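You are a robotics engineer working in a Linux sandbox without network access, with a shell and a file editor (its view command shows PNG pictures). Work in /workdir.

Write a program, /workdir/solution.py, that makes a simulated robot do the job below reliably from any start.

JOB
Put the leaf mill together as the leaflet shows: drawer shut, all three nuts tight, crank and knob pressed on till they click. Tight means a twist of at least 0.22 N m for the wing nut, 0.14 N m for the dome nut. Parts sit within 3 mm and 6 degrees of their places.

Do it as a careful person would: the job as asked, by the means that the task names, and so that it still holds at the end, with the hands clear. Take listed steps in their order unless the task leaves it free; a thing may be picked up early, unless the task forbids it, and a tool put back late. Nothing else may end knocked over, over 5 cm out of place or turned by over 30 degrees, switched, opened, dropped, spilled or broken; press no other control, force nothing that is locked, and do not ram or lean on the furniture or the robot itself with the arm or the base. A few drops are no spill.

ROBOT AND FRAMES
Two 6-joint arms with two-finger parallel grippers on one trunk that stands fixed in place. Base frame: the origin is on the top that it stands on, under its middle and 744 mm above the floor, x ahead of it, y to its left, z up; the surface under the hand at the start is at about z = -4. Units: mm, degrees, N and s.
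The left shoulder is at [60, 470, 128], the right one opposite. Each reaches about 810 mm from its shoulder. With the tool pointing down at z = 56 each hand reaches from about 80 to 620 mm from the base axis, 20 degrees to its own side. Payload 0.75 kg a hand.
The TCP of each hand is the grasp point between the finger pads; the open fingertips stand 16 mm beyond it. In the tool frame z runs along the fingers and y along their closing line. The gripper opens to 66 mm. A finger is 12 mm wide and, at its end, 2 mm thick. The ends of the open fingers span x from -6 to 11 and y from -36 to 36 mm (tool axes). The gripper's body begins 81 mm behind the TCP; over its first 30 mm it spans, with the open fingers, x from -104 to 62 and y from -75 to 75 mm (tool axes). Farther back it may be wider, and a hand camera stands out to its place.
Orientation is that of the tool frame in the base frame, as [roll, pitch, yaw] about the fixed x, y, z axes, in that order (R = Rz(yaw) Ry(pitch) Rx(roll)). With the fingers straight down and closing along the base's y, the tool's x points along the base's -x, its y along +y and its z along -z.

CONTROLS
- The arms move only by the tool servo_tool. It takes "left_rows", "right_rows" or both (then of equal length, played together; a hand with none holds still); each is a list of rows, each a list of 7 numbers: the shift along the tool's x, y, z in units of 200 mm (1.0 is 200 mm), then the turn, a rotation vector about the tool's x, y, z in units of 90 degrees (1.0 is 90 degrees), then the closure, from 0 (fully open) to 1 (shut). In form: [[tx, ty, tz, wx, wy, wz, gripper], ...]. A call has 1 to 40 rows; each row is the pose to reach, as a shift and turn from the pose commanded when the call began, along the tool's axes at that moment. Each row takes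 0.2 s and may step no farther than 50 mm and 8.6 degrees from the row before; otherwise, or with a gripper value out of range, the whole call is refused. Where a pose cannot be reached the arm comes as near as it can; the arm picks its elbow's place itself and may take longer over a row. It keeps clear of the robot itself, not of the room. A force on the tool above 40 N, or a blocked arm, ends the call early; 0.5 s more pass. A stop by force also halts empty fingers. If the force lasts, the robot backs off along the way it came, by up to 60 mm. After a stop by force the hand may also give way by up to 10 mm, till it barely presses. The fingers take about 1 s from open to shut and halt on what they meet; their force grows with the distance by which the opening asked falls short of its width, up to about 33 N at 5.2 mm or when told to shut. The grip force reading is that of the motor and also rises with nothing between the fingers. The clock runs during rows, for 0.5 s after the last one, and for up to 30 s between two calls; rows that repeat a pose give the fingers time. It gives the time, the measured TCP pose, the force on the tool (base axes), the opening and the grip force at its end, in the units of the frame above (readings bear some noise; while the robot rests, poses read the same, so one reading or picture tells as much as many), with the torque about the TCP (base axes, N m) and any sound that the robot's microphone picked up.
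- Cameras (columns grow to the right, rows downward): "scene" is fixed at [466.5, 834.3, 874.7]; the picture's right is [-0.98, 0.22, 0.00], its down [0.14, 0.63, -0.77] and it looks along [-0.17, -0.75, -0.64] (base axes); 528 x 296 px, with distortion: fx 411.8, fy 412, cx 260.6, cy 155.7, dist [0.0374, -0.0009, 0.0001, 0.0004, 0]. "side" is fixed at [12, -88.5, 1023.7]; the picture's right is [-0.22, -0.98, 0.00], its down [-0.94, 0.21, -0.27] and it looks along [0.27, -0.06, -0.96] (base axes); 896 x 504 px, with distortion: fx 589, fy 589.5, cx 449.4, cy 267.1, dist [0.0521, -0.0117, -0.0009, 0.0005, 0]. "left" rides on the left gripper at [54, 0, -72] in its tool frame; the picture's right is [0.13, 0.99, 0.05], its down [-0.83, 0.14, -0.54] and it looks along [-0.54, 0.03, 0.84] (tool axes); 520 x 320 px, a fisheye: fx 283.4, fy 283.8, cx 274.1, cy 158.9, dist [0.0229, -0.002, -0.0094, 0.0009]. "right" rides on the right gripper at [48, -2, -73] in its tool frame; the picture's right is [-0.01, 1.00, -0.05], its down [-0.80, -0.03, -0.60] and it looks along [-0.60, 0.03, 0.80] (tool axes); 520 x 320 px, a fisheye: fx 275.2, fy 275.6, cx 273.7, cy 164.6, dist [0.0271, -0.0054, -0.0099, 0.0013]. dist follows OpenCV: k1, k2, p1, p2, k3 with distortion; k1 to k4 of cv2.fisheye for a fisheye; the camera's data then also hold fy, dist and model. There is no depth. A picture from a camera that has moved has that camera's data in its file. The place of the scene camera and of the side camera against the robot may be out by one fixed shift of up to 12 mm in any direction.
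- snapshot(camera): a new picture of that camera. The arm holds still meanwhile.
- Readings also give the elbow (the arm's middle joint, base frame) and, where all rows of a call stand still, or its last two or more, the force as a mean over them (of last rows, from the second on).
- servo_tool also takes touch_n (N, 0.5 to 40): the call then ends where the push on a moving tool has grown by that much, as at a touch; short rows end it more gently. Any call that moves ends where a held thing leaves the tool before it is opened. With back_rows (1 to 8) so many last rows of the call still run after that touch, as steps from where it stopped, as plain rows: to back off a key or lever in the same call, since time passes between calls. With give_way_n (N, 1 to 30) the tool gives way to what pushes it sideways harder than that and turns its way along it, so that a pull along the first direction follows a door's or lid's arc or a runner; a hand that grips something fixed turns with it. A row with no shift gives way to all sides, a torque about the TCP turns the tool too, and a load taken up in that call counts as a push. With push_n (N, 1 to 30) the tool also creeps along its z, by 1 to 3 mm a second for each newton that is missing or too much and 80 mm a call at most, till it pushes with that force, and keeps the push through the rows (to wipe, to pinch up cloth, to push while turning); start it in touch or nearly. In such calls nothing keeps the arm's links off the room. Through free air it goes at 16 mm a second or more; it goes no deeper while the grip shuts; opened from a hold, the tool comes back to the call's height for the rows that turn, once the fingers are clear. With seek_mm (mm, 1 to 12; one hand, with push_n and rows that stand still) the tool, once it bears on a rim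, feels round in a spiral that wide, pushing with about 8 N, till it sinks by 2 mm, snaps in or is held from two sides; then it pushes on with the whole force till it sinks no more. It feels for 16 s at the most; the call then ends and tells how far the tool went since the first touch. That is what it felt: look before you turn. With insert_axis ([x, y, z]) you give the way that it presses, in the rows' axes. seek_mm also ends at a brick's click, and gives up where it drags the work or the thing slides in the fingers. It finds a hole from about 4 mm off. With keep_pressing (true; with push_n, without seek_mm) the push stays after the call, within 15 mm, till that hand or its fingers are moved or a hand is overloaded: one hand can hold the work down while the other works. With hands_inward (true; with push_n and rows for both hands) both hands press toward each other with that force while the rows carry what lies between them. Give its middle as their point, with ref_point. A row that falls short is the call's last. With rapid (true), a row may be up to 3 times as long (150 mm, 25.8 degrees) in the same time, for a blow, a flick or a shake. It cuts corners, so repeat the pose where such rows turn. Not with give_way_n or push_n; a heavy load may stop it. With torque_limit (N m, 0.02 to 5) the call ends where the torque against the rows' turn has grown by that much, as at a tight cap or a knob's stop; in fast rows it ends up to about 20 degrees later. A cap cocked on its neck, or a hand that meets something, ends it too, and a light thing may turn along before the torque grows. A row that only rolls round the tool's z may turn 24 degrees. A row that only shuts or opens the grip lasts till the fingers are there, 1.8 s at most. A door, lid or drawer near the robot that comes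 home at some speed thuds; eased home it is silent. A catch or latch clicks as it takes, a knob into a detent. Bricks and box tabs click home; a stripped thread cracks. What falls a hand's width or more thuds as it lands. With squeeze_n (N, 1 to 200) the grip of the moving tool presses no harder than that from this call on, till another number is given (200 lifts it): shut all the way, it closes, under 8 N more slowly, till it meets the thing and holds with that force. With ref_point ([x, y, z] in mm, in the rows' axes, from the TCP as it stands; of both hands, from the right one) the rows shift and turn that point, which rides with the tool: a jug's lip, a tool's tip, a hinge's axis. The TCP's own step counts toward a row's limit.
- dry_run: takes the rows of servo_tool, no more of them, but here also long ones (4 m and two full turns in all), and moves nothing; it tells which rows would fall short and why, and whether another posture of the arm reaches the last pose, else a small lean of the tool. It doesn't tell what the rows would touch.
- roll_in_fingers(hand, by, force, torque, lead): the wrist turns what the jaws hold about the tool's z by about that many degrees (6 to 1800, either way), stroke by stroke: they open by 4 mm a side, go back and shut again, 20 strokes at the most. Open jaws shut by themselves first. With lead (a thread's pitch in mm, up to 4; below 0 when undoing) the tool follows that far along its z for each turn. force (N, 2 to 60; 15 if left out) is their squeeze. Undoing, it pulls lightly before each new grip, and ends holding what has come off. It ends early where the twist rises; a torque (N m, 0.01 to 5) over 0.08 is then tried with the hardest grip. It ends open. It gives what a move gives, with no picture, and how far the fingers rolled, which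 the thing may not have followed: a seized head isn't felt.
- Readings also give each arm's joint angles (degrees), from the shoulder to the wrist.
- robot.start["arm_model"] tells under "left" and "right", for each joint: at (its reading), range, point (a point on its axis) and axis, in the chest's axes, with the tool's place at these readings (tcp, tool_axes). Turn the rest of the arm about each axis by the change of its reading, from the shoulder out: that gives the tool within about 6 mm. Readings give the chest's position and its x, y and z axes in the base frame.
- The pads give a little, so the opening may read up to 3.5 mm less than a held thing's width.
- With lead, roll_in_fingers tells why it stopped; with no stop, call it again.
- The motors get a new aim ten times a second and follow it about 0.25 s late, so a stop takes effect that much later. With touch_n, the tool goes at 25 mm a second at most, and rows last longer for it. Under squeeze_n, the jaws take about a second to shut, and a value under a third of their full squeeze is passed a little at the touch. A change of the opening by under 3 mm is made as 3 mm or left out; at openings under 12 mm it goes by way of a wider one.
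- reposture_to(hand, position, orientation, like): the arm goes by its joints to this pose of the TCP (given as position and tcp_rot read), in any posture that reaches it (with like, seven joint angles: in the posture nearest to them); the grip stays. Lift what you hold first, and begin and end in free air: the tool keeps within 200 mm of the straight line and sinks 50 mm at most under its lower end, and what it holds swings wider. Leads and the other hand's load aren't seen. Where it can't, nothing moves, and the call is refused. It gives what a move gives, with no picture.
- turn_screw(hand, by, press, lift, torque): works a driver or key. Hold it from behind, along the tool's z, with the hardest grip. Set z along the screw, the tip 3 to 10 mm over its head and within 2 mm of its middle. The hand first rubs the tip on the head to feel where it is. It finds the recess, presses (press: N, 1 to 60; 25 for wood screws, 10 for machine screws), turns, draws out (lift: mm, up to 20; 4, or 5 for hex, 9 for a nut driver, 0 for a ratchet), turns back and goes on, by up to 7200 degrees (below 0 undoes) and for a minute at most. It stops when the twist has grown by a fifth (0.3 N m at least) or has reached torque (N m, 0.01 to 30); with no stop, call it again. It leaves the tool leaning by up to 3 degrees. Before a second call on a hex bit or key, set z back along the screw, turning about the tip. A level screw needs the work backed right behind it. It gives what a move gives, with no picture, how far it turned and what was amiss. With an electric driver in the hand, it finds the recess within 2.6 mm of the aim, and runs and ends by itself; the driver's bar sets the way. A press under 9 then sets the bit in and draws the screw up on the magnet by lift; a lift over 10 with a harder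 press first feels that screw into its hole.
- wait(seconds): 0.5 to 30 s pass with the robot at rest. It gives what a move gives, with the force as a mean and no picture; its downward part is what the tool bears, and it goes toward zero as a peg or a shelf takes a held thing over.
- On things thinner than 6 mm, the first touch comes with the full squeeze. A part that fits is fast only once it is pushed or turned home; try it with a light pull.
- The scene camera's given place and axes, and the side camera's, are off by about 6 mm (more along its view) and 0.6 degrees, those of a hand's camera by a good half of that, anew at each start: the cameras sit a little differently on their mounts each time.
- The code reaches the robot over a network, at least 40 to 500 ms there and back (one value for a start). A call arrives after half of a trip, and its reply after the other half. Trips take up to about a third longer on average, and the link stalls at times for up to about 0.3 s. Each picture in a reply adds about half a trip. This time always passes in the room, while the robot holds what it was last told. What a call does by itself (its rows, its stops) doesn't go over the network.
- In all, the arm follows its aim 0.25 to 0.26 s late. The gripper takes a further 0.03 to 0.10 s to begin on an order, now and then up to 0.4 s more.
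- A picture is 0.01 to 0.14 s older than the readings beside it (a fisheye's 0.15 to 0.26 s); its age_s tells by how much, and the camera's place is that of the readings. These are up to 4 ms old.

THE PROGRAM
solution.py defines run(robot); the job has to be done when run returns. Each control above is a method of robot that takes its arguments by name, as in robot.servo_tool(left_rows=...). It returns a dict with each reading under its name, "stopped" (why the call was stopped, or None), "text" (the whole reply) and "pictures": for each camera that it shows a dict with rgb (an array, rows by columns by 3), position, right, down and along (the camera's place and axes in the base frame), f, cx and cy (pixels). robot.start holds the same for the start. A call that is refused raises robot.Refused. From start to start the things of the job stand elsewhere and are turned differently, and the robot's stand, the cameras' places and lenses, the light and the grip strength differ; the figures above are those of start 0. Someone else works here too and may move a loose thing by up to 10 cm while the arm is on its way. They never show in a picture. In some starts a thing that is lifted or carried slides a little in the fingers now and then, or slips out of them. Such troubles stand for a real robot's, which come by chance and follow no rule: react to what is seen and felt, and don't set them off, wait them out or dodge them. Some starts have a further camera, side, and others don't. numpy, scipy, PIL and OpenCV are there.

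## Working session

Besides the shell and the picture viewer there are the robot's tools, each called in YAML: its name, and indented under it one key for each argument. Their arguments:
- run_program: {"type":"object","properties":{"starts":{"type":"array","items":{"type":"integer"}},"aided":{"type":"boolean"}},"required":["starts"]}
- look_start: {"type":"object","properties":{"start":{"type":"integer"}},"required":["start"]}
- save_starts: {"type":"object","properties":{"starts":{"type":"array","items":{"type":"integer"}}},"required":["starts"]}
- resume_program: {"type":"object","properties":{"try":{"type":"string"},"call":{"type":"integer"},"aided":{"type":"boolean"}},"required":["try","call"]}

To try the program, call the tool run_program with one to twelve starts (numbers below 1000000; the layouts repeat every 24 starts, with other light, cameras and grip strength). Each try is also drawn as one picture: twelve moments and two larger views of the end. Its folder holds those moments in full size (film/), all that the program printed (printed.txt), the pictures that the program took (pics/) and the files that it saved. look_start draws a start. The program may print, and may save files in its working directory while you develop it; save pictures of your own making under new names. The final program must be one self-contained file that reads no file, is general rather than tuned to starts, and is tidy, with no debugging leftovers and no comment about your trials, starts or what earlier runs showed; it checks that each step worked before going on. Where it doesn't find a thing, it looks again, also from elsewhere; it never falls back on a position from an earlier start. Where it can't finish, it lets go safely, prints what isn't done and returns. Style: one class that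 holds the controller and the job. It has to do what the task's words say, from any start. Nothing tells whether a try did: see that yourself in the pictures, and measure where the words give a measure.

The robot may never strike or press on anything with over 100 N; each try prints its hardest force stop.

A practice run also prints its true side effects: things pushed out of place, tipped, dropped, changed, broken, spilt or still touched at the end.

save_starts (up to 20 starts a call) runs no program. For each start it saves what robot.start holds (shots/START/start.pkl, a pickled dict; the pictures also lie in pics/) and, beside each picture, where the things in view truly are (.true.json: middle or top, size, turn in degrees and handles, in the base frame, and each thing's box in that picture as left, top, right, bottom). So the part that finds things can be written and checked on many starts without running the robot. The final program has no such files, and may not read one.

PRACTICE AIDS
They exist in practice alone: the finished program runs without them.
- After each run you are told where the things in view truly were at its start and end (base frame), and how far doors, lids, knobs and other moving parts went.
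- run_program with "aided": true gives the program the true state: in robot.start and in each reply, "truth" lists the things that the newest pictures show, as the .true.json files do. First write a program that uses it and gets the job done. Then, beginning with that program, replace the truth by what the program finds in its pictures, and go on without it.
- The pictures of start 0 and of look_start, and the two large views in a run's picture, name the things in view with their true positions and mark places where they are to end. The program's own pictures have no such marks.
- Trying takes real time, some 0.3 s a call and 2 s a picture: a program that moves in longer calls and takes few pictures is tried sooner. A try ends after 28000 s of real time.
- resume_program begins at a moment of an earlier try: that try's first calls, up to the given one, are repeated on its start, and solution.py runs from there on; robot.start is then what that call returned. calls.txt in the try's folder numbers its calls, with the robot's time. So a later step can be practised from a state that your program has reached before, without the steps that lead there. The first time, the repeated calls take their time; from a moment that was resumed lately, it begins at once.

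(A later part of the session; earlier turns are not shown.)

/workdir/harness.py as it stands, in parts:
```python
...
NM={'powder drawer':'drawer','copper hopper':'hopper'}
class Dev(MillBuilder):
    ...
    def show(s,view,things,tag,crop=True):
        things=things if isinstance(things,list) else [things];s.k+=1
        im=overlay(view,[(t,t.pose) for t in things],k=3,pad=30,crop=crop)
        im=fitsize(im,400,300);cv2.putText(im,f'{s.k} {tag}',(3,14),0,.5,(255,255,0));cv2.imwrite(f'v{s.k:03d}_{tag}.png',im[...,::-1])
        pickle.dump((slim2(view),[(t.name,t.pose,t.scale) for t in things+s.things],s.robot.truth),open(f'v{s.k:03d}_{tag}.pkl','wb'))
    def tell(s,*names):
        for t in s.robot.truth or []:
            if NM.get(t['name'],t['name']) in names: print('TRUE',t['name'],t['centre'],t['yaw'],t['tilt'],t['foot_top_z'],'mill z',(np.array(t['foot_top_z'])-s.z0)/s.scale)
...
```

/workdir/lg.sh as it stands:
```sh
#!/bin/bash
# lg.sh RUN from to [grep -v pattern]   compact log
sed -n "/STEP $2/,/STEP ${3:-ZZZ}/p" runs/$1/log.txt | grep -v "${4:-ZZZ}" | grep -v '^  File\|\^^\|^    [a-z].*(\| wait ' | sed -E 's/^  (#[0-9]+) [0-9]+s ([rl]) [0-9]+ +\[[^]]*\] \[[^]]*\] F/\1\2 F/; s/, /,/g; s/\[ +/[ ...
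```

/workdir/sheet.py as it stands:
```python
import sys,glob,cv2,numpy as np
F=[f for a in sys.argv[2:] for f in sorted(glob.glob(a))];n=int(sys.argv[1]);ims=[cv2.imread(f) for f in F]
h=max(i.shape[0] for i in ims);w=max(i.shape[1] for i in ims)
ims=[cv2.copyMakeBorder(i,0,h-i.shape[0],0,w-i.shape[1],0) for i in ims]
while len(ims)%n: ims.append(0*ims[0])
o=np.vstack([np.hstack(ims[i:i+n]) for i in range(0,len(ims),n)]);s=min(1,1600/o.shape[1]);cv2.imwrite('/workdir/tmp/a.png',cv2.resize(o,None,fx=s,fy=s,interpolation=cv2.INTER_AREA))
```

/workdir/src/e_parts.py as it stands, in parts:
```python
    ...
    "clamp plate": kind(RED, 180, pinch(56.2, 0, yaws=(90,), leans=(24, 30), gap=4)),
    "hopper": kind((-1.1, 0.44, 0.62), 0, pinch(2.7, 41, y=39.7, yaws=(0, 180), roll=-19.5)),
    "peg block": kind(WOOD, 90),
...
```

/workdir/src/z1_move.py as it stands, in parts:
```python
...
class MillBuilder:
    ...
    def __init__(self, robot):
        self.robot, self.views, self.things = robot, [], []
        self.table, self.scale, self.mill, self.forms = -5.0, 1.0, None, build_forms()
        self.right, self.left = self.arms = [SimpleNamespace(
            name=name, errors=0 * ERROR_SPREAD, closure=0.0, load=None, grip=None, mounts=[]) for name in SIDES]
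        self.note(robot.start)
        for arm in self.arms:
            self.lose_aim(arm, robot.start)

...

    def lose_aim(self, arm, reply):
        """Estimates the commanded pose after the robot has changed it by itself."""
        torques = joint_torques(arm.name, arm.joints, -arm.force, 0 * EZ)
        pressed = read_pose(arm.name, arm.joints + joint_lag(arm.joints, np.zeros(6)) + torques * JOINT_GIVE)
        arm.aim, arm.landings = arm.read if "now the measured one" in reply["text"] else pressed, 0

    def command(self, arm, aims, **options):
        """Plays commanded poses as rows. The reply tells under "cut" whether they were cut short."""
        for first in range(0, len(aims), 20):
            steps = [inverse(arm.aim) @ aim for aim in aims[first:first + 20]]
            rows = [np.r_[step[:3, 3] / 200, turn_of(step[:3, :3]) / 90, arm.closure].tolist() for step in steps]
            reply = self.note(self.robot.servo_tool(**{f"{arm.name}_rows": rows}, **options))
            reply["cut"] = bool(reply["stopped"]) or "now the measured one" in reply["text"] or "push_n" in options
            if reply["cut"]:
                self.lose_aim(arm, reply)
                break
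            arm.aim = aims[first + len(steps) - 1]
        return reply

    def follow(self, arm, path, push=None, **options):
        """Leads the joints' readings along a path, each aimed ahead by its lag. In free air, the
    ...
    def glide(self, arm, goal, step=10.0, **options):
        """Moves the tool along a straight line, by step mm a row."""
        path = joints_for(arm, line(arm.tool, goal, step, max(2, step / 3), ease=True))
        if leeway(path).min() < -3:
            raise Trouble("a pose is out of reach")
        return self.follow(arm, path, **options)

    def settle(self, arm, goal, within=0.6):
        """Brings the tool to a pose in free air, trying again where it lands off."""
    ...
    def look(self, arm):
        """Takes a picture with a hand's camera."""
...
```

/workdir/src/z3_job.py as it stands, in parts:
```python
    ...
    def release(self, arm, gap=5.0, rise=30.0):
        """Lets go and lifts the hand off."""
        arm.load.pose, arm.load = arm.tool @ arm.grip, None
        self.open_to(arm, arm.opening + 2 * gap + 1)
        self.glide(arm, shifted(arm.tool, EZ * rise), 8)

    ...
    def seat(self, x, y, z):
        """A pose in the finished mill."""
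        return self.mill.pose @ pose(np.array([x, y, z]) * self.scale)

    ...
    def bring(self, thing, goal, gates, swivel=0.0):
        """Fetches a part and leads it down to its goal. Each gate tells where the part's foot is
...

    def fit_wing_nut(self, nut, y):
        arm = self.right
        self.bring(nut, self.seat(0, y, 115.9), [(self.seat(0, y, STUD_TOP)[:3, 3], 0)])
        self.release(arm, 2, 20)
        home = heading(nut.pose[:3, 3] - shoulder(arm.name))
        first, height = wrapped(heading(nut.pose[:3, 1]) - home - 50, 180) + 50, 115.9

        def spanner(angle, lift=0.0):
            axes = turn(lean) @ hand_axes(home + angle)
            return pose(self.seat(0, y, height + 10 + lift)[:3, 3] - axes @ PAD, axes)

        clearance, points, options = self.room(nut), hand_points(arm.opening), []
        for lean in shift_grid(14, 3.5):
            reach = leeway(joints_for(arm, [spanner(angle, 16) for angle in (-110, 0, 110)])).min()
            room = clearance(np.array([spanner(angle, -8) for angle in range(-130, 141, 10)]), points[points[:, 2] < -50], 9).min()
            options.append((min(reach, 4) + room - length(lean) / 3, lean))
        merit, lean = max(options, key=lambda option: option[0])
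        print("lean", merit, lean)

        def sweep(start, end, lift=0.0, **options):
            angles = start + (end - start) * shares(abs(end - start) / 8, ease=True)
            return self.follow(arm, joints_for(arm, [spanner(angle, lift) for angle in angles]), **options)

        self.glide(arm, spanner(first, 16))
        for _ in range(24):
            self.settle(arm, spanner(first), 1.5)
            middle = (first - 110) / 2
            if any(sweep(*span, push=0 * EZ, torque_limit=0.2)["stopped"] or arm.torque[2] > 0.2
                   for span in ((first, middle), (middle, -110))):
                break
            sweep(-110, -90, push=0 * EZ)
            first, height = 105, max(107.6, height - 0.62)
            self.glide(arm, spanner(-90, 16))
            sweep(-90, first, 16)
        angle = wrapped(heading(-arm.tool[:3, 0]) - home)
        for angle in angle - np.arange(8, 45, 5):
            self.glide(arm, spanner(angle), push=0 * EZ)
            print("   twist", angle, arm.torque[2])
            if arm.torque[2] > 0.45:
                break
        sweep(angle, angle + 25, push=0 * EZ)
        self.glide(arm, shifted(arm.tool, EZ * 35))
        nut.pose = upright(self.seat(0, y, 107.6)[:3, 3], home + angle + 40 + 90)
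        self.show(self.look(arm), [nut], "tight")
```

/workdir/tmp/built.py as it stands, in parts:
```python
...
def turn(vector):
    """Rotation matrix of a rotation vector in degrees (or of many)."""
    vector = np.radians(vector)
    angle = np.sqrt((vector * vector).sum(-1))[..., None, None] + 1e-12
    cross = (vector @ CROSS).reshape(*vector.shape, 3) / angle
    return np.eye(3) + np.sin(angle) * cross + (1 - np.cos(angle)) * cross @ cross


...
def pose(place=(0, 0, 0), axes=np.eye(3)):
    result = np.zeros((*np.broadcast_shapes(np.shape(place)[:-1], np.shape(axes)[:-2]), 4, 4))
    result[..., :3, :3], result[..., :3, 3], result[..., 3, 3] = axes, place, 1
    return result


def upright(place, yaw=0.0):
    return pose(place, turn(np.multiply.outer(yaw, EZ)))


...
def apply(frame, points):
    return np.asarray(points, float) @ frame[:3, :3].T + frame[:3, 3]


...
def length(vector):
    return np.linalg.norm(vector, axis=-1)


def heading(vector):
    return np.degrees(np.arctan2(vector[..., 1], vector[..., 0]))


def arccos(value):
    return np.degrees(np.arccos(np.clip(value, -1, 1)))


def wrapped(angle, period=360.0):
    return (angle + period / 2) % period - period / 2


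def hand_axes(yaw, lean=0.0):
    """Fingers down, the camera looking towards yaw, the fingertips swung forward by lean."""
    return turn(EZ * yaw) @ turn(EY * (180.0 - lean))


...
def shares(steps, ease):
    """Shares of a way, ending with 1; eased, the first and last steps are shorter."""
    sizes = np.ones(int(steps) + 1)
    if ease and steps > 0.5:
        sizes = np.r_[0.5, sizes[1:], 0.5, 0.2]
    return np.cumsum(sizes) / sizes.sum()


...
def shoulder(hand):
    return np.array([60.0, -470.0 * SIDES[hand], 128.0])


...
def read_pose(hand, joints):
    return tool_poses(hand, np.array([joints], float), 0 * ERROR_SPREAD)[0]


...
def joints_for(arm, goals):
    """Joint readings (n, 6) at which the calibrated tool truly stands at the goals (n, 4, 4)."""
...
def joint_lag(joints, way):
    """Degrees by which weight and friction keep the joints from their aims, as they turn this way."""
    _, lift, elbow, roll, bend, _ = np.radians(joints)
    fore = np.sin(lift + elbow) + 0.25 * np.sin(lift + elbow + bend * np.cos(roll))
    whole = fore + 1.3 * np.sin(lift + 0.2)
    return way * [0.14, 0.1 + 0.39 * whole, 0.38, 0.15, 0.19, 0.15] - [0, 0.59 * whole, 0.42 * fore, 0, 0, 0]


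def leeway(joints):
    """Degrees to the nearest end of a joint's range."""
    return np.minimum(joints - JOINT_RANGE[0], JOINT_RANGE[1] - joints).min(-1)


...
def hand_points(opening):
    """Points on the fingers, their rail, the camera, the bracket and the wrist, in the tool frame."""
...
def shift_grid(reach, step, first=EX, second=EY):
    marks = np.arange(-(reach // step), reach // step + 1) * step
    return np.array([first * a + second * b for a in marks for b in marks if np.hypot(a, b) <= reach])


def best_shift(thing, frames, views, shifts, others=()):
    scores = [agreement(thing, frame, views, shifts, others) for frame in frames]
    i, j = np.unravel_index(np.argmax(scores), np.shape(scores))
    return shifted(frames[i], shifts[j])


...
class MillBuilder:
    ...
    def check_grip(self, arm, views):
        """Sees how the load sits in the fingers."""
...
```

resume_program:
  try: "022_start6"
  call: 411
  aided: true

```text
start 6: the program ran to its end; ended at 1227 s after 156 calls; force stops 0; side effects: the hand isn't clear of mill nut0; picture: runs/029_start6/film.png
truly, at the start (base frame, mm): powder drawer middle [218.0, 38.0, 17.0], turned -134.0 degrees; foot bearing middle [271.0, -301.0, 7.0], turned -112.0 degrees; spindle middle [571.0, -329.0, 71.0], turned 43.0 degrees; cone burr middle [191.0, -238.0, 7.0], turned -101.0 degrees; ring burr middle [201.0, -398.0, 8.0], turned -66.0 degrees; spacer middle [292.0, 237.0, 8.0], turned -78.0 degrees; spacer middle [336.0, 258.0, 8.0], turned -96.0 degrees; clamp plate middle [453.0, -82.0, 12.0], turned -79.0 degrees; copper hopper middle [444.0, 153.0, 23.0], turned -71.0 degrees; bearing bar middle [387.0, -287.0, 3.0], turned -85.0 degrees; flanged bush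 middle [233.0, -146.0, 2.0], turned -63.0 degrees; nylon collar middle [267.0, -244.0, 1.0], turned -65.0 degrees; wing nut middle [180.0, 144.0, 5.0], turned -58.0 degrees; wing nut middle [330.0, 143.0, 5.0], turned -97.0 degrees; crank middle [476.0, -271.0, 10.0], turned -103.0 degrees; dome nut middle [283.0, -414.0, 5.0], turned -98.0 degrees
truly, at the end (base frame, mm): powder drawer middle [319.0, -84.0, 29.0], turned -89.0 degrees; spindle middle [341.0, -83.0, 129.0], turned -49.0 degrees; cone burr middle [340.0, -85.0, 89.0], turned -85.0 degrees; ring burr middle [339.0, -85.0, 81.0], turned 119.0 degrees; spacer middle [336.0, -12.0, 81.0], turned -107.0 degrees; spacer middle [340.0, -158.0, 81.0], turned -155.0 degrees; clamp plate middle [338.0, -86.0, 98.0], turned -88.0 degrees; copper hopper middle [444.0, 153.0, 23.0], turned -71.0 degrees; bearing bar middle [387.0, -287.0, 3.0], turned -85.0 degrees; flanged bush middle [233.0, -146.0, 2.0], turned -63.0 degrees; nylon collar middle [267.0, -244.0, 1.0], turned -65.0 degrees; wing nut middle [336.0, -12.0, 112.0], turned -51.0 degrees; wing nut middle [330.0, 143.0, 5.0], turned -97.0 degrees; crank middle [476.0, -271.0, 10.0], turned -103.0 degrees; dome nut middle [283.0, -414.0, 5.0], turned -98.0 degrees; crank knob middle [337.0, -363.0, 12.0], turned -120.0 degrees
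```

```bash
cd /workdir && R=$(ls runs | tail -1); W=250 ./lg.sh $R "wing nut" ZZZ 'miss\|#.*[0-9] $\|^grasp' | sed -E "s/\{[^}]*\} \[[^]]*\] \[[^]]*\]//"
```

```text
STEP wing nut
refit wing nut 0.59 [0.67 -0.43 0. ]
width wing nut 15.6 15.699618913020329
grip wing nut 0.47 [-0.22 -0.15 -0.05] [0.05 -0.21 -0.04]
refit wing nut 0.52 [-1.09 1.02 0. ]
width wing nut 15.6 15.699618913020329
grip wing nut 0.44 [0.42 -0.11 -0.03] [0.13 -0.07 0.57]
grip wing nut 0.41 [0.01 -0.05 -0.05] [0.14 -0.32 -0.02]  off [-0.25 0.27 -0.08] z 119.7  off [-0.62 0.2 0.67] z 116.6
lean 10.334871355284466 [-3.5 0. 0. ]
 #558 1210s r 18  F [1.5,2.7,0.2] o 20.5 0.1 ['stopped in row 13 (right hand): the torque grew by the amount asked; the commanded pose is now the measured one']
 twist 19.54733170196249 0.03
 twist 14.547331701962491 0.06
 twist 9.547331701962491 0.1
 twist 4.5473317019624915 0.1
 twist -0.4526682980375085 0.02
 twist -5.4526682980375085 0.0
 twist -10.452668298037509 0.01
 twist -15.452668298037509 0.02
Traceback (most recent call last):
lib.Trouble: a pose is out of reach
```

```bash
cd /workdir && grep -E "#(44[89]|45[0-6]|55[4-9]|56[0-9]) " runs/029_start6/log.txt | cut -c1-150; python3 sheet.py 2 'runs/029_start6/film/1[01]*.png'
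```

```text
  #448 894s r 5  [344.1, -12.0, 140.0] [-179.6, -1.9, -118.0] F [3.6, 6.2, 0.9] Tz -0.01 o 15.6 33.2 
  #449 895s r 3  [343.6, -11.4, 137.7] [-179.8, -2.0, -117.6] F [1.2, 1.2, 0.6] Tz 0.01 o 15.6 33.1 
  #450 897s r 6 {'touch_n': 14} [343.4, -11.8, 130.8] [-179.9, -2.0, -117.8] F [2.8, 7.2, 0.6] Tz -0.01 o 15.6 32.8 
  #451 899s r 5 {'touch_n': 14} [343.0, -11.9, 127.7] [-179.8, -2.0, -117.8] F [1.6, 4.0, 1.1] Tz -0.03 o 15.6 33.1 
  #452 901s r 2  [343.0, -11.7, 127.7] [-179.8, -1.9, -117.8] F [0.8, 1.9, 0.0] Tz -0.02 o 20.5 0.0 
  #453 903s r 7  [343.6, -11.4, 145.6] [-179.7, -2.0, -117.8] F [-1.4, -3.0, -1.1] Tz 0.02 o 20.5 0.1 
  #454 905s r 6  [343.3, -12.0, 148.3] [-178.1, -4.9, -118.5] F [-2.9, -5.5, -1.4] Tz 0.04 o 20.5 0.0 
  #455 907s r 7  [343.3, -12.7, 133.3] [-178.0, -4.9, -118.5] F [3.7, 7.6, 1.7] Tz 0.0 o 20.5 0.1 
  #456 910s r 12 {'torque_limit': 0.2} [344.1, -14.5, 135.5] [-174.9, -0.9, -174.4] F [2.9, 7.7, 2.7] Tz 0.04 o 20.5 0.8 
  #554 1198s r 6  [343.1, -17.6, 141.6] [-174.9, 2.3, 149.0] F [-3.8, -4.9, -1.6] Tz -0.01 o 20.5 0.1 
  #555 1202s r 20  [340.5, -11.3, 139.6] [176.8, -4.4, -60.3] F [2.5, 4.5, 0.5] Tz -0.02 o 20.5 0.0 
  #556 1205s r 9  [337.5, -13.0, 142.6] [174.7, -1.0, -16.3] F [2.6, 4.8, 0.3] Tz -0.01 o 20.5 0.1 
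  #557 1207s r 7  [338.2, -12.9, 124.8] [174.6, -0.9, -16.1] F [3.3, 6.7, 1.0] Tz 0.03 o 20.5 0.0 
  #558 1210s r 18 {'torque_limit': 0.2} [341.2, -14.2, 122.5] [179.6, -5.8, -93.6] F [1.5, 2.7, 0.2] Tz -0.04 o 20.5 0.1 ['stopped in row 13 (right ha
  #559 1212s r 7  [340.2, -10.0, 135.9] [-179.4, -4.8, -100.8] F [-4.5, -5.5, -1.2] Tz 0.03 o 20.5 0.4 
  #560 1214s r 6  [341.0, -10.1, 136.5] [-179.0, -4.3, -105.3] F [-1.2, -0.5, 10.1] Tz 0.06 o 20.5 1.1 
  #561 1215s r 6  [340.9, -10.6, 136.7] [-178.6, -4.2, -110.5] F [-3.2, -4.3, 7.5] Tz 0.1 o 20.5 0.6 
  #562 1217s r 6  [341.0, -10.7, 136.7] [-178.2, -4.1, -115.6] F [-3.2, -5.2, 3.4] Tz 0.1 o 20.5 0.7 
  #563 1219s r 6  [344.9, -12.1, 136.2] [-177.6, -3.9, -121.4] F [-2.9, -4.0, -0.1] Tz 0.02 o 20.5 0.0 
  #564 1221s r 6  [344.7, -11.6, 136.0] [-177.5, -3.4, -126.1] F [2.2, 3.2, 9.3] Tz 0.0 o 20.1 0.0 
  #565 1223s r 6  [345.2, -12.0, 136.4] [-177.0, -3.4, -131.6] F [0.1, -1.8, 0.3] Tz 0.01 o 20.5 0.0 
  #566 1225s r 6  [345.4, -12.2, 136.1] [-176.8, -3.1, -136.5] F [-1.1, -2.1, 1.8] Tz 0.02 o 20.1 0.1 
  #567 1227s r 8  [344.4, -9.7, 138.7] [-178.2, -3.7, -111.6] F [-2.9, -4.6, -1.1] Tz -0.02 o 20.5 0.1 
```

```bash
cd /workdir && grep -E "#(56[0-9]|57[01]) " runs/025_start6/log.txt | cut -c1-120; for r in runs/01[2-9]* runs/020*; do grep -A8 "now the measured one" $r/log.txt 2>/dev/null | grep -E "measured one|miss" | sed -E 's/^  (#[0-9]+).*\[.(stopped[^;]*|[a-z ]+).*/\1 \2/' | cut -c1-110 | sed "s|^|$(basename $r) |"; done | head -30
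```

```text
  #560 1196s r 20 {'torque_limit': 0.15} [341.8, -160.5, 123.7] [179.2, 6.4, -84.8] F [-1.4, -2.9, -1.4] Tz 0.03 o 20.5 
  #561 1201s r 20 {'torque_limit': 0.15} [344.2, -160.6, 123.3] [174.0, 2.4, -144.1] F [-1.2, -0.3, 0.6] Tz 0.06 o 20.5 
  #562 1204s r 20 {'torque_limit': 0.15} [344.2, -162.7, 122.3] [173.5, -1.1, -178.1] F [1.0, -1.9, 0.0] Tz 0.05 o 21.3 
  #564 1205s r wait {'seconds': 0.5} [344.2, -162.7, 122.3] [173.5, -1.1, -178.1] F [-0.6, 0.6, 0.0] Tz 0.04 o 21.3 3.0 
  #565 1206s r 3  [345.1, -164.4, 127.3] [173.1, -0.3, -178.2] F [1.5, 1.8, -1.4] Tz 0.06 o 20.5 0.0 
  #567 1208s r 6  [346.2, -163.1, 130.1] [172.7, -0.6, 179.8] F [-1.9, -1.8, -0.7] Tz 0.03 o 20.5 0.0 
  #569 1210s r 6  [345.8, -163.4, 129.1] [172.7, -0.9, 178.0] F [0.7, 0.6, 1.8] Tz 0.04 o 20.5 1.2 
  #571 1212s r 6  [345.5, -163.7, 129.0] [172.9, -1.1, 176.4] F [1.0, 1.6, 1.3] Tz 0.02 o 20.9 2.0 
012_start0 #99 stopped in row 5 (right hand): the force on the tool passed its limit at 41 N (the readings are from after
012_start1 #114 stopped in row 20 (right hand): the arm was blocked
012_start1 #115 stopped in row 17 (right hand): the force on the tool passed its limit at 40 N (the readings are from aft
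012_start1 #116 stopped in row 18 (right hand): the arm was blocked
012_start1 #133 stopped in row 1 (right hand): the force on the tool passed its limit at 40 N (the readings are from afte
012_start2 #134 stopped in row 17 (right hand): the force on the tool passed its limit at 40 N (the readings are from aft
012_start2 #135 stopped in row 16 (right hand): the force on the tool passed its limit at 42 N (the readings are from aft
012_start2 #136 stopped in row 18 (right hand): the force on the tool passed its limit at 40 N (the readings are from aft
012_start2 #159 the right tool went since the first touch
012_start2 #183 the right tool went since the first touch
012_start3 #100 stopped in row 5 (right hand): the force on the tool passed its limit at 47 N (the readings are from afte
012_start4 #112 stopped in row 16 (right hand): the force on the tool passed its limit at 41 N (the readings are from aft
012_start4 #113 stopped in row 14 (right hand): the force on the tool passed its limit at 42 N (the readings are from aft
012_start4 #114 stopped in row 15 (right hand): the force on the tool passed its limit at 43 N (the readings are from aft
012_start4 #139 the right tool went since the first touch
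012_start6 #142 the right tool went since the first touch
016_start6 #214 stopped in row 2 (right hand): the force on the tool passed its limit at 47 N (the readings are from afte
016_start6 #215 stopped in row 3 (right hand): the force on the tool passed its limit at 48 N (the readings are from afte
016_start6 #216 stopped in row 3 (right hand): the force on the tool passed its limit at 47 N (the readings are from afte
016_start6 #217 stopped in row 3 (right hand): the force on the tool passed its limit at 47 N (the readings are from afte
016_start6 #227 stopped in row 2 (right hand): the force on the tool passed its limit at 49 N (the readings are from afte
016_start6 #228 stopped in row 3 (right hand): the force on the tool passed its limit at 49 N (the readings are from afte
016_start6 #230 stopped in row 2 (right hand): the force on the tool passed its limit at 45 N (the readings are from afte
016_start6 #244 stopped in row 3 (right hand): the force on the tool passed its limit at 40 N (the readings are from afte
017_start2 #222 stopped in row 2 (right hand): the force on the tool passed its limit at 48 N (the readings are from afte
017_start2 #223 stopped in row 3 (right hand): the force on the tool passed its limit at 50 N (the readings are from afte
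017_start2 #224 stopped in row 3 (right hand): the force on the tool passed its limit at 49 N (the readings are from afte
017_start2 #225 stopped in row 3 (right hand): the force on the tool passed its limit at 57 N (the readings are from afte
017_start2 #226 stopped in row 3 (right hand): the force on the tool passed its limit at 48 N (the readings are from afte
017_start2 #235 stopped in row 2 (right hand): the force on the tool passed its limit at 50 N (the readings are from afte
```

```bash
cd /workdir && python3 - <<'E'
p='src/z1_move.py';s=open(p).read()
s=s.replace('''    def lose_aim(self, arm, reply):''','''    def lose_aim(self, arm):''')
s=s.replace('''        pressed = read_pose(arm.name, arm.joints + joint_lag(arm.joints, np.zeros(6)) + torques * JOINT_GIVE)
        arm.aim, arm.landings = arm.read if "now the measured one" in reply["text"] else pressed, 0
''','''        arm.aim, arm.landings = read_pose(arm.name, arm.joints + joint_lag(arm.joints, np.zeros(6)) + torques * JOINT_GIVE), 0
''').replace("self.lose_aim(arm, robot.start)","self.lose_aim(arm)").replace("self.lose_aim(arm, reply)","self.lose_aim(arm)")
open(p,'w').write(s)
p='src/z3_job.py';s=open(p).read()
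a=s.index("    def fit_wing_nut")
s=s[:a]+'''    def fit_wing_nut(self, nut, y):
        arm = self.right
        self.bring(nut, self.seat(0, y, 115.9), [(self.seat(0, y, STUD_TOP)[:3, 3], 0)])
        self.release(arm, 2, 20)
        home, height = heading(nut.pose[:3, 3] - shoulder(arm.name)), 115.9

        def spanner(angle, lift=0.0):
            axes = turn(lean) @ hand_axes(home + angle)
            return pose(self.seat(0, y, height + 9 + lift)[:3, 3] - axes @ PAD, axes)

        def bearing():
            return wrapped(heading(-arm.tool[:3, 0]) - home)

        def sweep(end, lift=0.0, **options):
            angles = bearing() + (end - bearing()) * shares(abs(end - bearing()) / 8, ease=True)
            return self.follow(arm, joints_for(arm, [spanner(angle, lift) for angle in angles]), **options)["stopped"]

        clearance, points, options = self.room(nut), hand_points(arm.opening), []
        for lean in shift_grid(14, 3.5):
            reach = leeway(joints_for(arm, [spanner(angle, 18) for angle in (-110, 0, 110)])).min()
            room = clearance(np.array([spanner(angle, -8) for angle in range(-130, 141, 10)]), points[points[:, 2] < -50], 9).min()
            options.append((min(reach, 8) / 2 + room - length(lean) / 3, lean))
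        merit, lean = max(options, key=lambda option: option[0])
        print("lean", merit, lean)
        wings, seated = heading(nut.pose[:3, 1]) - home, False
        for _ in range(26):
            sweep(wrapped(wings - 50, 180) + 50, 18)
            view = self.look(arm)
            turns = [upright(self.seat(0, y, height)[:3, 3], yaw) for yaw in range(0, 180, 6)]
            nut.pose = best_shift(nut, turns, [view], shift_grid(1.5, 0.75))
            print("   wings off", wrapped(heading(nut.pose[:3, 1]) - home - wings, 180).round(), arm.tool[2, 3] - spanner(bearing(), 18)[2, 3])
            self.settle(arm, spanner(bearing()), 1.5)
            twist = 0.0
            while bearing() > -100 and twist < 0.42:
                if seated:
                    sweep(bearing() - 9, push=0 * EZ)
                elif seated := bool(sweep(max(bearing() - 110, -110), push=0 * EZ, torque_limit=0.2)) or arm.torque[2] > 0.15:
                    break
                twist = arm.torque[2]
                if seated: print("   twist", bearing(), twist, arm.tool[2, 3] - spanner(bearing())[2, 3])
            wings, height = bearing() + 35, max(107.6, height - 0.62)
            sweep(bearing() + 20, push=0 * EZ)
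            self.glide(arm, spanner(bearing(), 18))
            if twist >= 0.42:
                break
        nut.pose = upright(self.seat(0, y, 107.6)[:3, 3], home + wings + 90)
        self.show(self.look(arm), [nut], "tight")
'''
open(p,'w').write(s)
E
```

```text
(no output)
```

resume_program:
  try: "022_start6"
  call: 411
  aided: true

```text
start 6: the program ran to its end; ended at 1646 s after 344 calls; force stops 0; side effects: mill hopper is still touched; picture: runs/030_start6/film.png
truly, at the start (base frame, mm): powder drawer middle [218.0, 38.0, 17.0], turned -134.0 degrees; foot bearing middle [271.0, -301.0, 7.0], turned -112.0 degrees; spindle middle [571.0, -329.0, 71.0], turned 43.0 degrees; cone burr middle [191.0, -238.0, 7.0], turned -101.0 degrees; ring burr middle [201.0, -398.0, 8.0], turned -66.0 degrees; spacer middle [292.0, 237.0, 8.0], turned -78.0 degrees; spacer middle [336.0, 258.0, 8.0], turned -96.0 degrees; clamp plate middle [453.0, -82.0, 12.0], turned -79.0 degrees; copper hopper middle [444.0, 153.0, 23.0], turned -71.0 degrees; bearing bar middle [387.0, -287.0, 3.0], turned -85.0 degrees; flanged bush middle [233.0, -146.0, 2.0], turned -63.0 degrees; nylon collar middle [267.0, -244.0, 1.0], turned -65.0 degrees; wing nut middle [180.0, 144.0, 5.0], turned -58.0 degrees; wing nut middle [330.0, 143.0, 5.0], turned -97.0 degrees; crank middle [476.0, -271.0, 10.0], turned -103.0 degrees; dome nut middle [283.0, -414.0, 5.0], turned -98.0 degrees
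truly, at the end (base frame, mm): powder drawer middle [319.0, -84.0, 29.0], turned -89.0 degrees; spindle middle [341.0, -83.0, 129.0], turned -49.0 degrees; cone burr middle [340.0, -85.0, 89.0], turned -85.0 degrees; ring burr middle [339.0, -85.0, 81.0], turned 119.0 degrees; spacer middle [336.0, -12.0, 81.0], turned -107.0 degrees; spacer middle [340.0, -158.0, 81.0], turned -155.0 degrees; clamp plate middle [338.0, -86.0, 98.0], turned -88.0 degrees; copper hopper middle [444.0, 152.0, 23.0], turned -69.0 degrees; bearing bar middle [387.0, -287.0, 3.0], turned -85.0 degrees; flanged bush middle [233.0, -146.0, 2.0], turned -63.0 degrees; nylon collar middle [267.0, -244.0, 1.0], turned -65.0 degrees; wing nut middle [336.0, -12.0, 112.0], turned -58.0 degrees; wing nut middle [340.0, -158.0, 112.0], turned -69.0 degrees; crank middle [476.0, -271.0, 10.0], turned -103.0 degrees; dome nut middle [283.0, -414.0, 5.0], turned -98.0 degrees; crank knob middle [337.0, -363.0, 12.0], turned -120.0 degrees
```

```bash
cd /workdir && sed -i 's/(miss|off|pressed|tip)/(miss|off|pressed|tip|wings|twist)/; s/cut -c1-/sed -E "s\/([0-9]\\.[0-9][0-9])[0-9]+\/\\1\/g" | cut -c1-/' lg.sh; R=$(ls runs | tail -1); W=250 ./lg.sh $R "wing nut" ZZZ 'miss\|#.*[0-9] $\|^grasp' | sed -E "s/\{[^}]*\} \[[^]]*\] \[[^]]*\]//"
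```

```text
STEP wing nut
refit wing nut 0.62 [0.64 -0.51 0. ]
width wing nut 15.6 15.69
grip wing nut 0.48 [-0.6 -0.11 -0.05] [0.06 -0.13 -0.3 ]
refit wing nut 0.52 [-0.56 0.86 0. ]
width wing nut 15.6 15.69
grip wing nut 0.44 [0.21 -0.12 -0.01] [0.19 -0.21 0.39]
grip wing nut 0.43 [-0.24 -0.01 -0.07] [0.03 -0.34 0.22]  off [0.02 0.54 -0.58] z 119.2  off [-0.49 0.28 0.47] z 116.4
lean 9.24 [-3.5 -10.5 -0. ]  wings off -2.0 0.07  wings off 13.0 0.47  wings off 17.0 1.30  wings off 17.0 0.49  wings off 11.0 -0.09  wings off 10.0 -0.76  wings off 11.0 -0.16  wings off 17.0 0.07  wings off 17.0 -1.02  wings off 11.0 0.28  wings off 17.0 -1.17  wings off 16.0 -0.97  wings off 17.0 -0.15  wings off 17.0 -0.83  wings off 16.0 0.62
 #562 1200s r 18  F [-1.6,-1.9,0.1] o 20.5 0.1 ['stopped in row 13 (right hand): the torque grew by the amount asked; the commanded pose is now the measured one']  wings off 8.0 -5.04  twist 48.10 -0.03 -2.07  twist 38.94 0.02 -3.18  twist 29.50 0.02 -1.49  twist 21.32 0.2 -1.48  twist 15.13 0.49 -1.14
#573r F [1.5,1.7,0.1] o 20.5 0.0 ['stopped in row 4 (right hand): the held thing left the tool; the commanded pose is now the measured one']
TRUE spindle [341.0,-83.0,129.0] -49.0 3 [57.0,201.0] mill z [62.4 207.32]
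TRUE wing nut [336.0,-12.0,112.0] -58.0 0 [102.0,122.0] mill z [107.68 127.81]
TRUE wing nut [330.0,143.0,5.0] -97.0 0 [-5.0,15.0] mill z [0. 20.13]
SAVED wing nut call 576 1220.8
STEP wing nut2
refit wing nut 0.6 [0.53 -1.09 0. ]
width wing nut 15.6 15.69
grip wing nut 0.47 [-0.29 -0.05 -0.04] [0.07 -0.24 0.25]
refit wing nut 0.56 [-0.98 0.23 0. ]
width wing nut 15.6 15.69
grip wing nut 0.4 [-0.05 -0.19 -0.03] [0.16 -0.18 0.15]
grip wing nut 0.39 [0.38 0.09 -0.04] [0.06 -0.32 0.31]  off [-0.61 0.03 -0.82] z 118.9  off [-0.47 0.3 0.42] z 116.3
lean 10.66 [7. 0. 0.]  wings off 1.0 -0.00  wings off 9.0 -0.37  wings off 8.0 -1.25  wings off 8.0 0.06  wings off 8.0 -0.10  wings off 8.0 0.50  wings off 8.0 -0.40  wings off 8.0 0.02  wings off 8.0 -1.06  wings off 8.0 -0.56  wings off 8.0 0.06  wings off 8.0 0.47  wings off 9.0 0.28  wings off 8.0 0.50  wings off 8.0 -0.66
 #732 1606s r 18  F [-0.5,0.4,2.0] Tz 0.05 o 20.5 0.4 ['stopped in row 12 (right hand): the torque grew by the amount asked; the commanded pose is now the measured one']  wings off 11.0 0.33  twist 52.57 -0.01 -1.54  twist 43.44 0.0 0.77  twist 34.32 0.02 0.62  twist 26.28 0.17 -0.06  twist 19.46 0.33 0.37  twist 13.65 0.5 0.41
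#744r F [-0.4,-0.3,-0.1] o 20.5 0.1 ['stopped in row 3 (right hand): the held thing left the tool; the commanded pose is now the measured one']
TRUE spindle [341.0,-83.0,129.0] -49.0 3 [57.0,201.0] mill z [62.4 207.32]
TRUE wing nut [336.0,-12.0,112.0] -58.0 0 [102.0,122.0] mill z [107.68 127.81]
TRUE wing nut [340.0,-158.0,112.0] -69.0 0 [102.0,122.0] mill z [107.68 127.81]
SAVED wing nut2 call 747 1628.8
STEP hopper
refit hopper 0.57 [0.75 -0.24 0. ]
width hopper 5.7 2.68
Traceback (most recent call last):
lib.Trouble: the hopper is not between the fingers
```

```bash
cd /workdir && sed -i 's/pinch(2.7, 41, y=39.7/pinch(5, 41, y=39.7/' src/e_parts.py && sed -i 's/bearing() + 35, max/bearing() + 45, max/' src/z3_job.py && python3 - <<'E'
p='harness.py';s=open(p).read()
s=s.replace('''    def tell(s,*names):''','''    def check_grip(s,arm,*a,**k):
        r=super().check_grip(arm,*a,**k);t=arm.load
        for x in s.robot.truth or []:
            if t and NM.get(x['name'],x['name'])==t.name and length(x['centre']-t.pose[:3,3])<60: print('   tip true tilt',x['tilt'],'est',round(float(arccos(t.pose[2,2])),1),'dz',round(x['foot_top_z'][0]-s.z0-(apply(t.pose,t.form.points*t.scale)[:,2].min()-s.table),1))
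        return r
    def tell(s,*names):''').replace("NM={","NM={'crank knob':'knob',")
open(p,'w').write(s)
E
```

```text
(no output)
```

resume_program:
  try: "030_start6"
  call: 747
  aided: true

```text
start 6: the program ran to its end; ended at 1852 s after 119 calls; force stops 0; side effects: mill bar is still touched; picture: runs/031_start6/film.png
truly, at the start (base frame, mm): powder drawer middle [218.0, 38.0, 17.0], turned -134.0 degrees; foot bearing middle [271.0, -301.0, 7.0], turned -112.0 degrees; spindle middle [571.0, -329.0, 71.0], turned 43.0 degrees; cone burr middle [191.0, -238.0, 7.0], turned -101.0 degrees; ring burr middle [201.0, -398.0, 8.0], turned -66.0 degrees; spacer middle [292.0, 237.0, 8.0], turned -78.0 degrees; spacer middle [336.0, 258.0, 8.0], turned -96.0 degrees; clamp plate middle [453.0, -82.0, 12.0], turned -79.0 degrees; copper hopper middle [444.0, 153.0, 23.0], turned -71.0 degrees; bearing bar middle [387.0, -287.0, 3.0], turned -85.0 degrees; flanged bush middle [233.0, -146.0, 2.0], turned -63.0 degrees; nylon collar middle [267.0, -244.0, 1.0], turned -65.0 degrees; wing nut middle [180.0, 144.0, 5.0], turned -58.0 degrees; wing nut middle [330.0, 143.0, 5.0], turned -97.0 degrees; crank middle [476.0, -271.0, 10.0], turned -103.0 degrees; dome nut middle [283.0, -414.0, 5.0], turned -98.0 degrees
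truly, at the end (base frame, mm): powder drawer middle [319.0, -84.0, 29.0], turned -89.0 degrees; spindle middle [340.0, -84.0, 129.0], turned -48.0 degrees; cone burr middle [339.0, -85.0, 89.0], turned -84.0 degrees; ring burr middle [339.0, -85.0, 81.0], turned 119.0 degrees; spacer middle [336.0, -12.0, 81.0], turned -107.0 degrees; clamp plate middle [338.0, -86.0, 98.0], turned -88.0 degrees; copper hopper middle [338.0, -85.0, 127.0], turned -112.0 degrees; bearing bar middle [338.0, -84.0, 157.0], turned -89.0 degrees; flanged bush middle [233.0, -146.0, 2.0], turned -63.0 degrees; nylon collar middle [267.0, -244.0, 1.0], turned -65.0 degrees; wing nut middle [336.0, -12.0, 112.0], turned -58.0 degrees; wing nut middle [340.0, -158.0, 112.0], turned -69.0 degrees; crank middle [476.0, -271.0, 10.0], turned -103.0 degrees; dome nut middle [283.0, -414.0, 5.0], turned -98.0 degrees; crank knob middle [337.0, -363.0, 12.0], turned -120.0 degrees; plate rest middle [451.0, -55.0, 1.0], turned -78.0 degrees
```

```bash
cd /workdir && R=$(ls runs | tail -1); W=250 ./lg.sh $R "hopper" ZZZ 'miss\|#.*[0-9] $' | sed -E "s/\{[^}]*\} \[[^]]*\] \[[^]]*\]//"; python3 sheet.py 4 "runs/$R/v*.png"
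```

```text
STEP hopper
grasp hopper right -inf
grasp hopper left 23.95
grasp hopper right 23.89
refit hopper 0.55 [0.78 -0.03 -0. ]
width hopper 5.7 4.96
grip hopper 0.35 [-0.45 -0.49 -0.27] [0.52 -0.12 0. ]  tip true tilt 2 est 0.6 dz -1.3
grasp hopper right 23.89
refit hopper 0.64 [-2.35 -2.09 0. ]
width hopper 4.9 4.96
grip hopper 0.24 [-0.12 -1.88 -0.57] [1.4 -0.28 -0. ]  tip true tilt 5 est 1.5 dz -0.5
grip hopper 0.26 [0.25 -0.06 -0.3 ] [0.62 0.33 -0. ]  tip true tilt 4 est 0.6 dz 0.2  off [-0.78 -0.23 -0.8 ] z 202.2  off [0.36 -1.6 -0.24] z 110.4  off [0.56 -1.03 0.21] z 103.8  off [-0.02 -1.04 2.34] z 103.0
STUCK hopper 1  off [-0.79 -0.48 -1.6 ] z 103.9  off [-0.83 -0.36 -0.34] z 100.3  pressed 5.0 [-2.09 -0.77 -1.71]
spindle 0.46 tip [8.32 3.77 1.27] moved [2.87 -1.58 -0.19]
TRUE spindle [342.0,-83.0,129.0] -49.0 4 [57.0,201.0] mill z [62.4 207.32]
TRUE copper hopper [339.0,-85.0,127.0] -110.0 11 [89.0,165.0] mill z [94.6 171.09]
SAVED hopper call 803 1745.1
STEP bearing bar
grasp bearing bar right 21.28
refit bearing bar 0.79 [-1.53 -0.49 0. ]
width bearing bar 22.4 23.05
grip bearing bar 0.64 [0.47 -0.12 -0.04] [0.05 0.32 0.04]  tip true tilt 0 est 0.3 dz 0.1
grip bearing bar 0.6 [0.05 0. -0.02] [0.09 0.3 0.08]  tip true tilt 0 est 0.5 dz -1.2  off [0.45 -0.42 0.25] z 195.9  off [0.37 0.61 -0.32] z 190.2  off [-0.1 0.68 0.11] z 185.6  off [-0.24 -0.01 0.39] z 160.0  off [2.01 -0.11 4.49] z 157.1
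STUCK bearing bar 1  off [-0.02 0.83 0.71] z 160.3  off [0.49 1.13 4.2 ] z 156.8
STUCK bearing bar 2  off [0.83 0.89 -0.15] z 159.2  off [1.34 0.5 4.17] z 156.8
STUCK bearing bar 3  off [0.83 0.42 1.49] z 160.8  off [0.77 1.19 4.21] z 156.8
STUCK bearing bar 4  off [0. 1.57 1.67] z 161.0  off [1.14 -0.23 3.88] z 156.5
STUCK bearing bar 5  off [-0.66 0.28 1.17] z 160.2  off [2.49 -1.55 4.26] z 156.9
STUCK bearing bar 6  off [0.08 -0.21 0.3 ] z 159.7  off [0.3 -0.36 3.87] z 156.5
STUCK bearing bar 7  off [0.11 0.41 0.4 ] z 159.4  off [0.65 -0.62 3.95] z 156.6
STUCK bearing bar 8  off [-0.32 0.42 0.41] z 159.5  off [2.52 0.44 4.18] z 156.8
STUCK bearing bar 9  off [0.6 -0.24 0.18] z 159.5  off [-0.41 -0.72 3.68] z 156.3
STUCK bearing bar 10  off [0.54 -0.2 -0.06] z 158.7  off [0.8 -0.48 3.96] z 156.6
STUCK bearing bar 11  off [0.05 -0.39 -1.2 ] z 157.9  off [0.61 -0.37 4.17] z 156.8
STUCK bearing bar 12  off [-0.55 0.41 0.48] z 159.8  off [0.36 0.06 3.86] z 156.5
STUCK bearing bar 13  off [-0.14 0.84 -0.12] z 158.9  off [0.45 0.51 4.15] z 156.7
STUCK bearing bar 14  off [1.16 -0.11 1.93] z 161.2  off [0.59 -1.44 3.69] z 156.3
STUCK bearing bar 15
Traceback (most recent call last):
lib.Trouble: the bearing bar doesn't go on
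```

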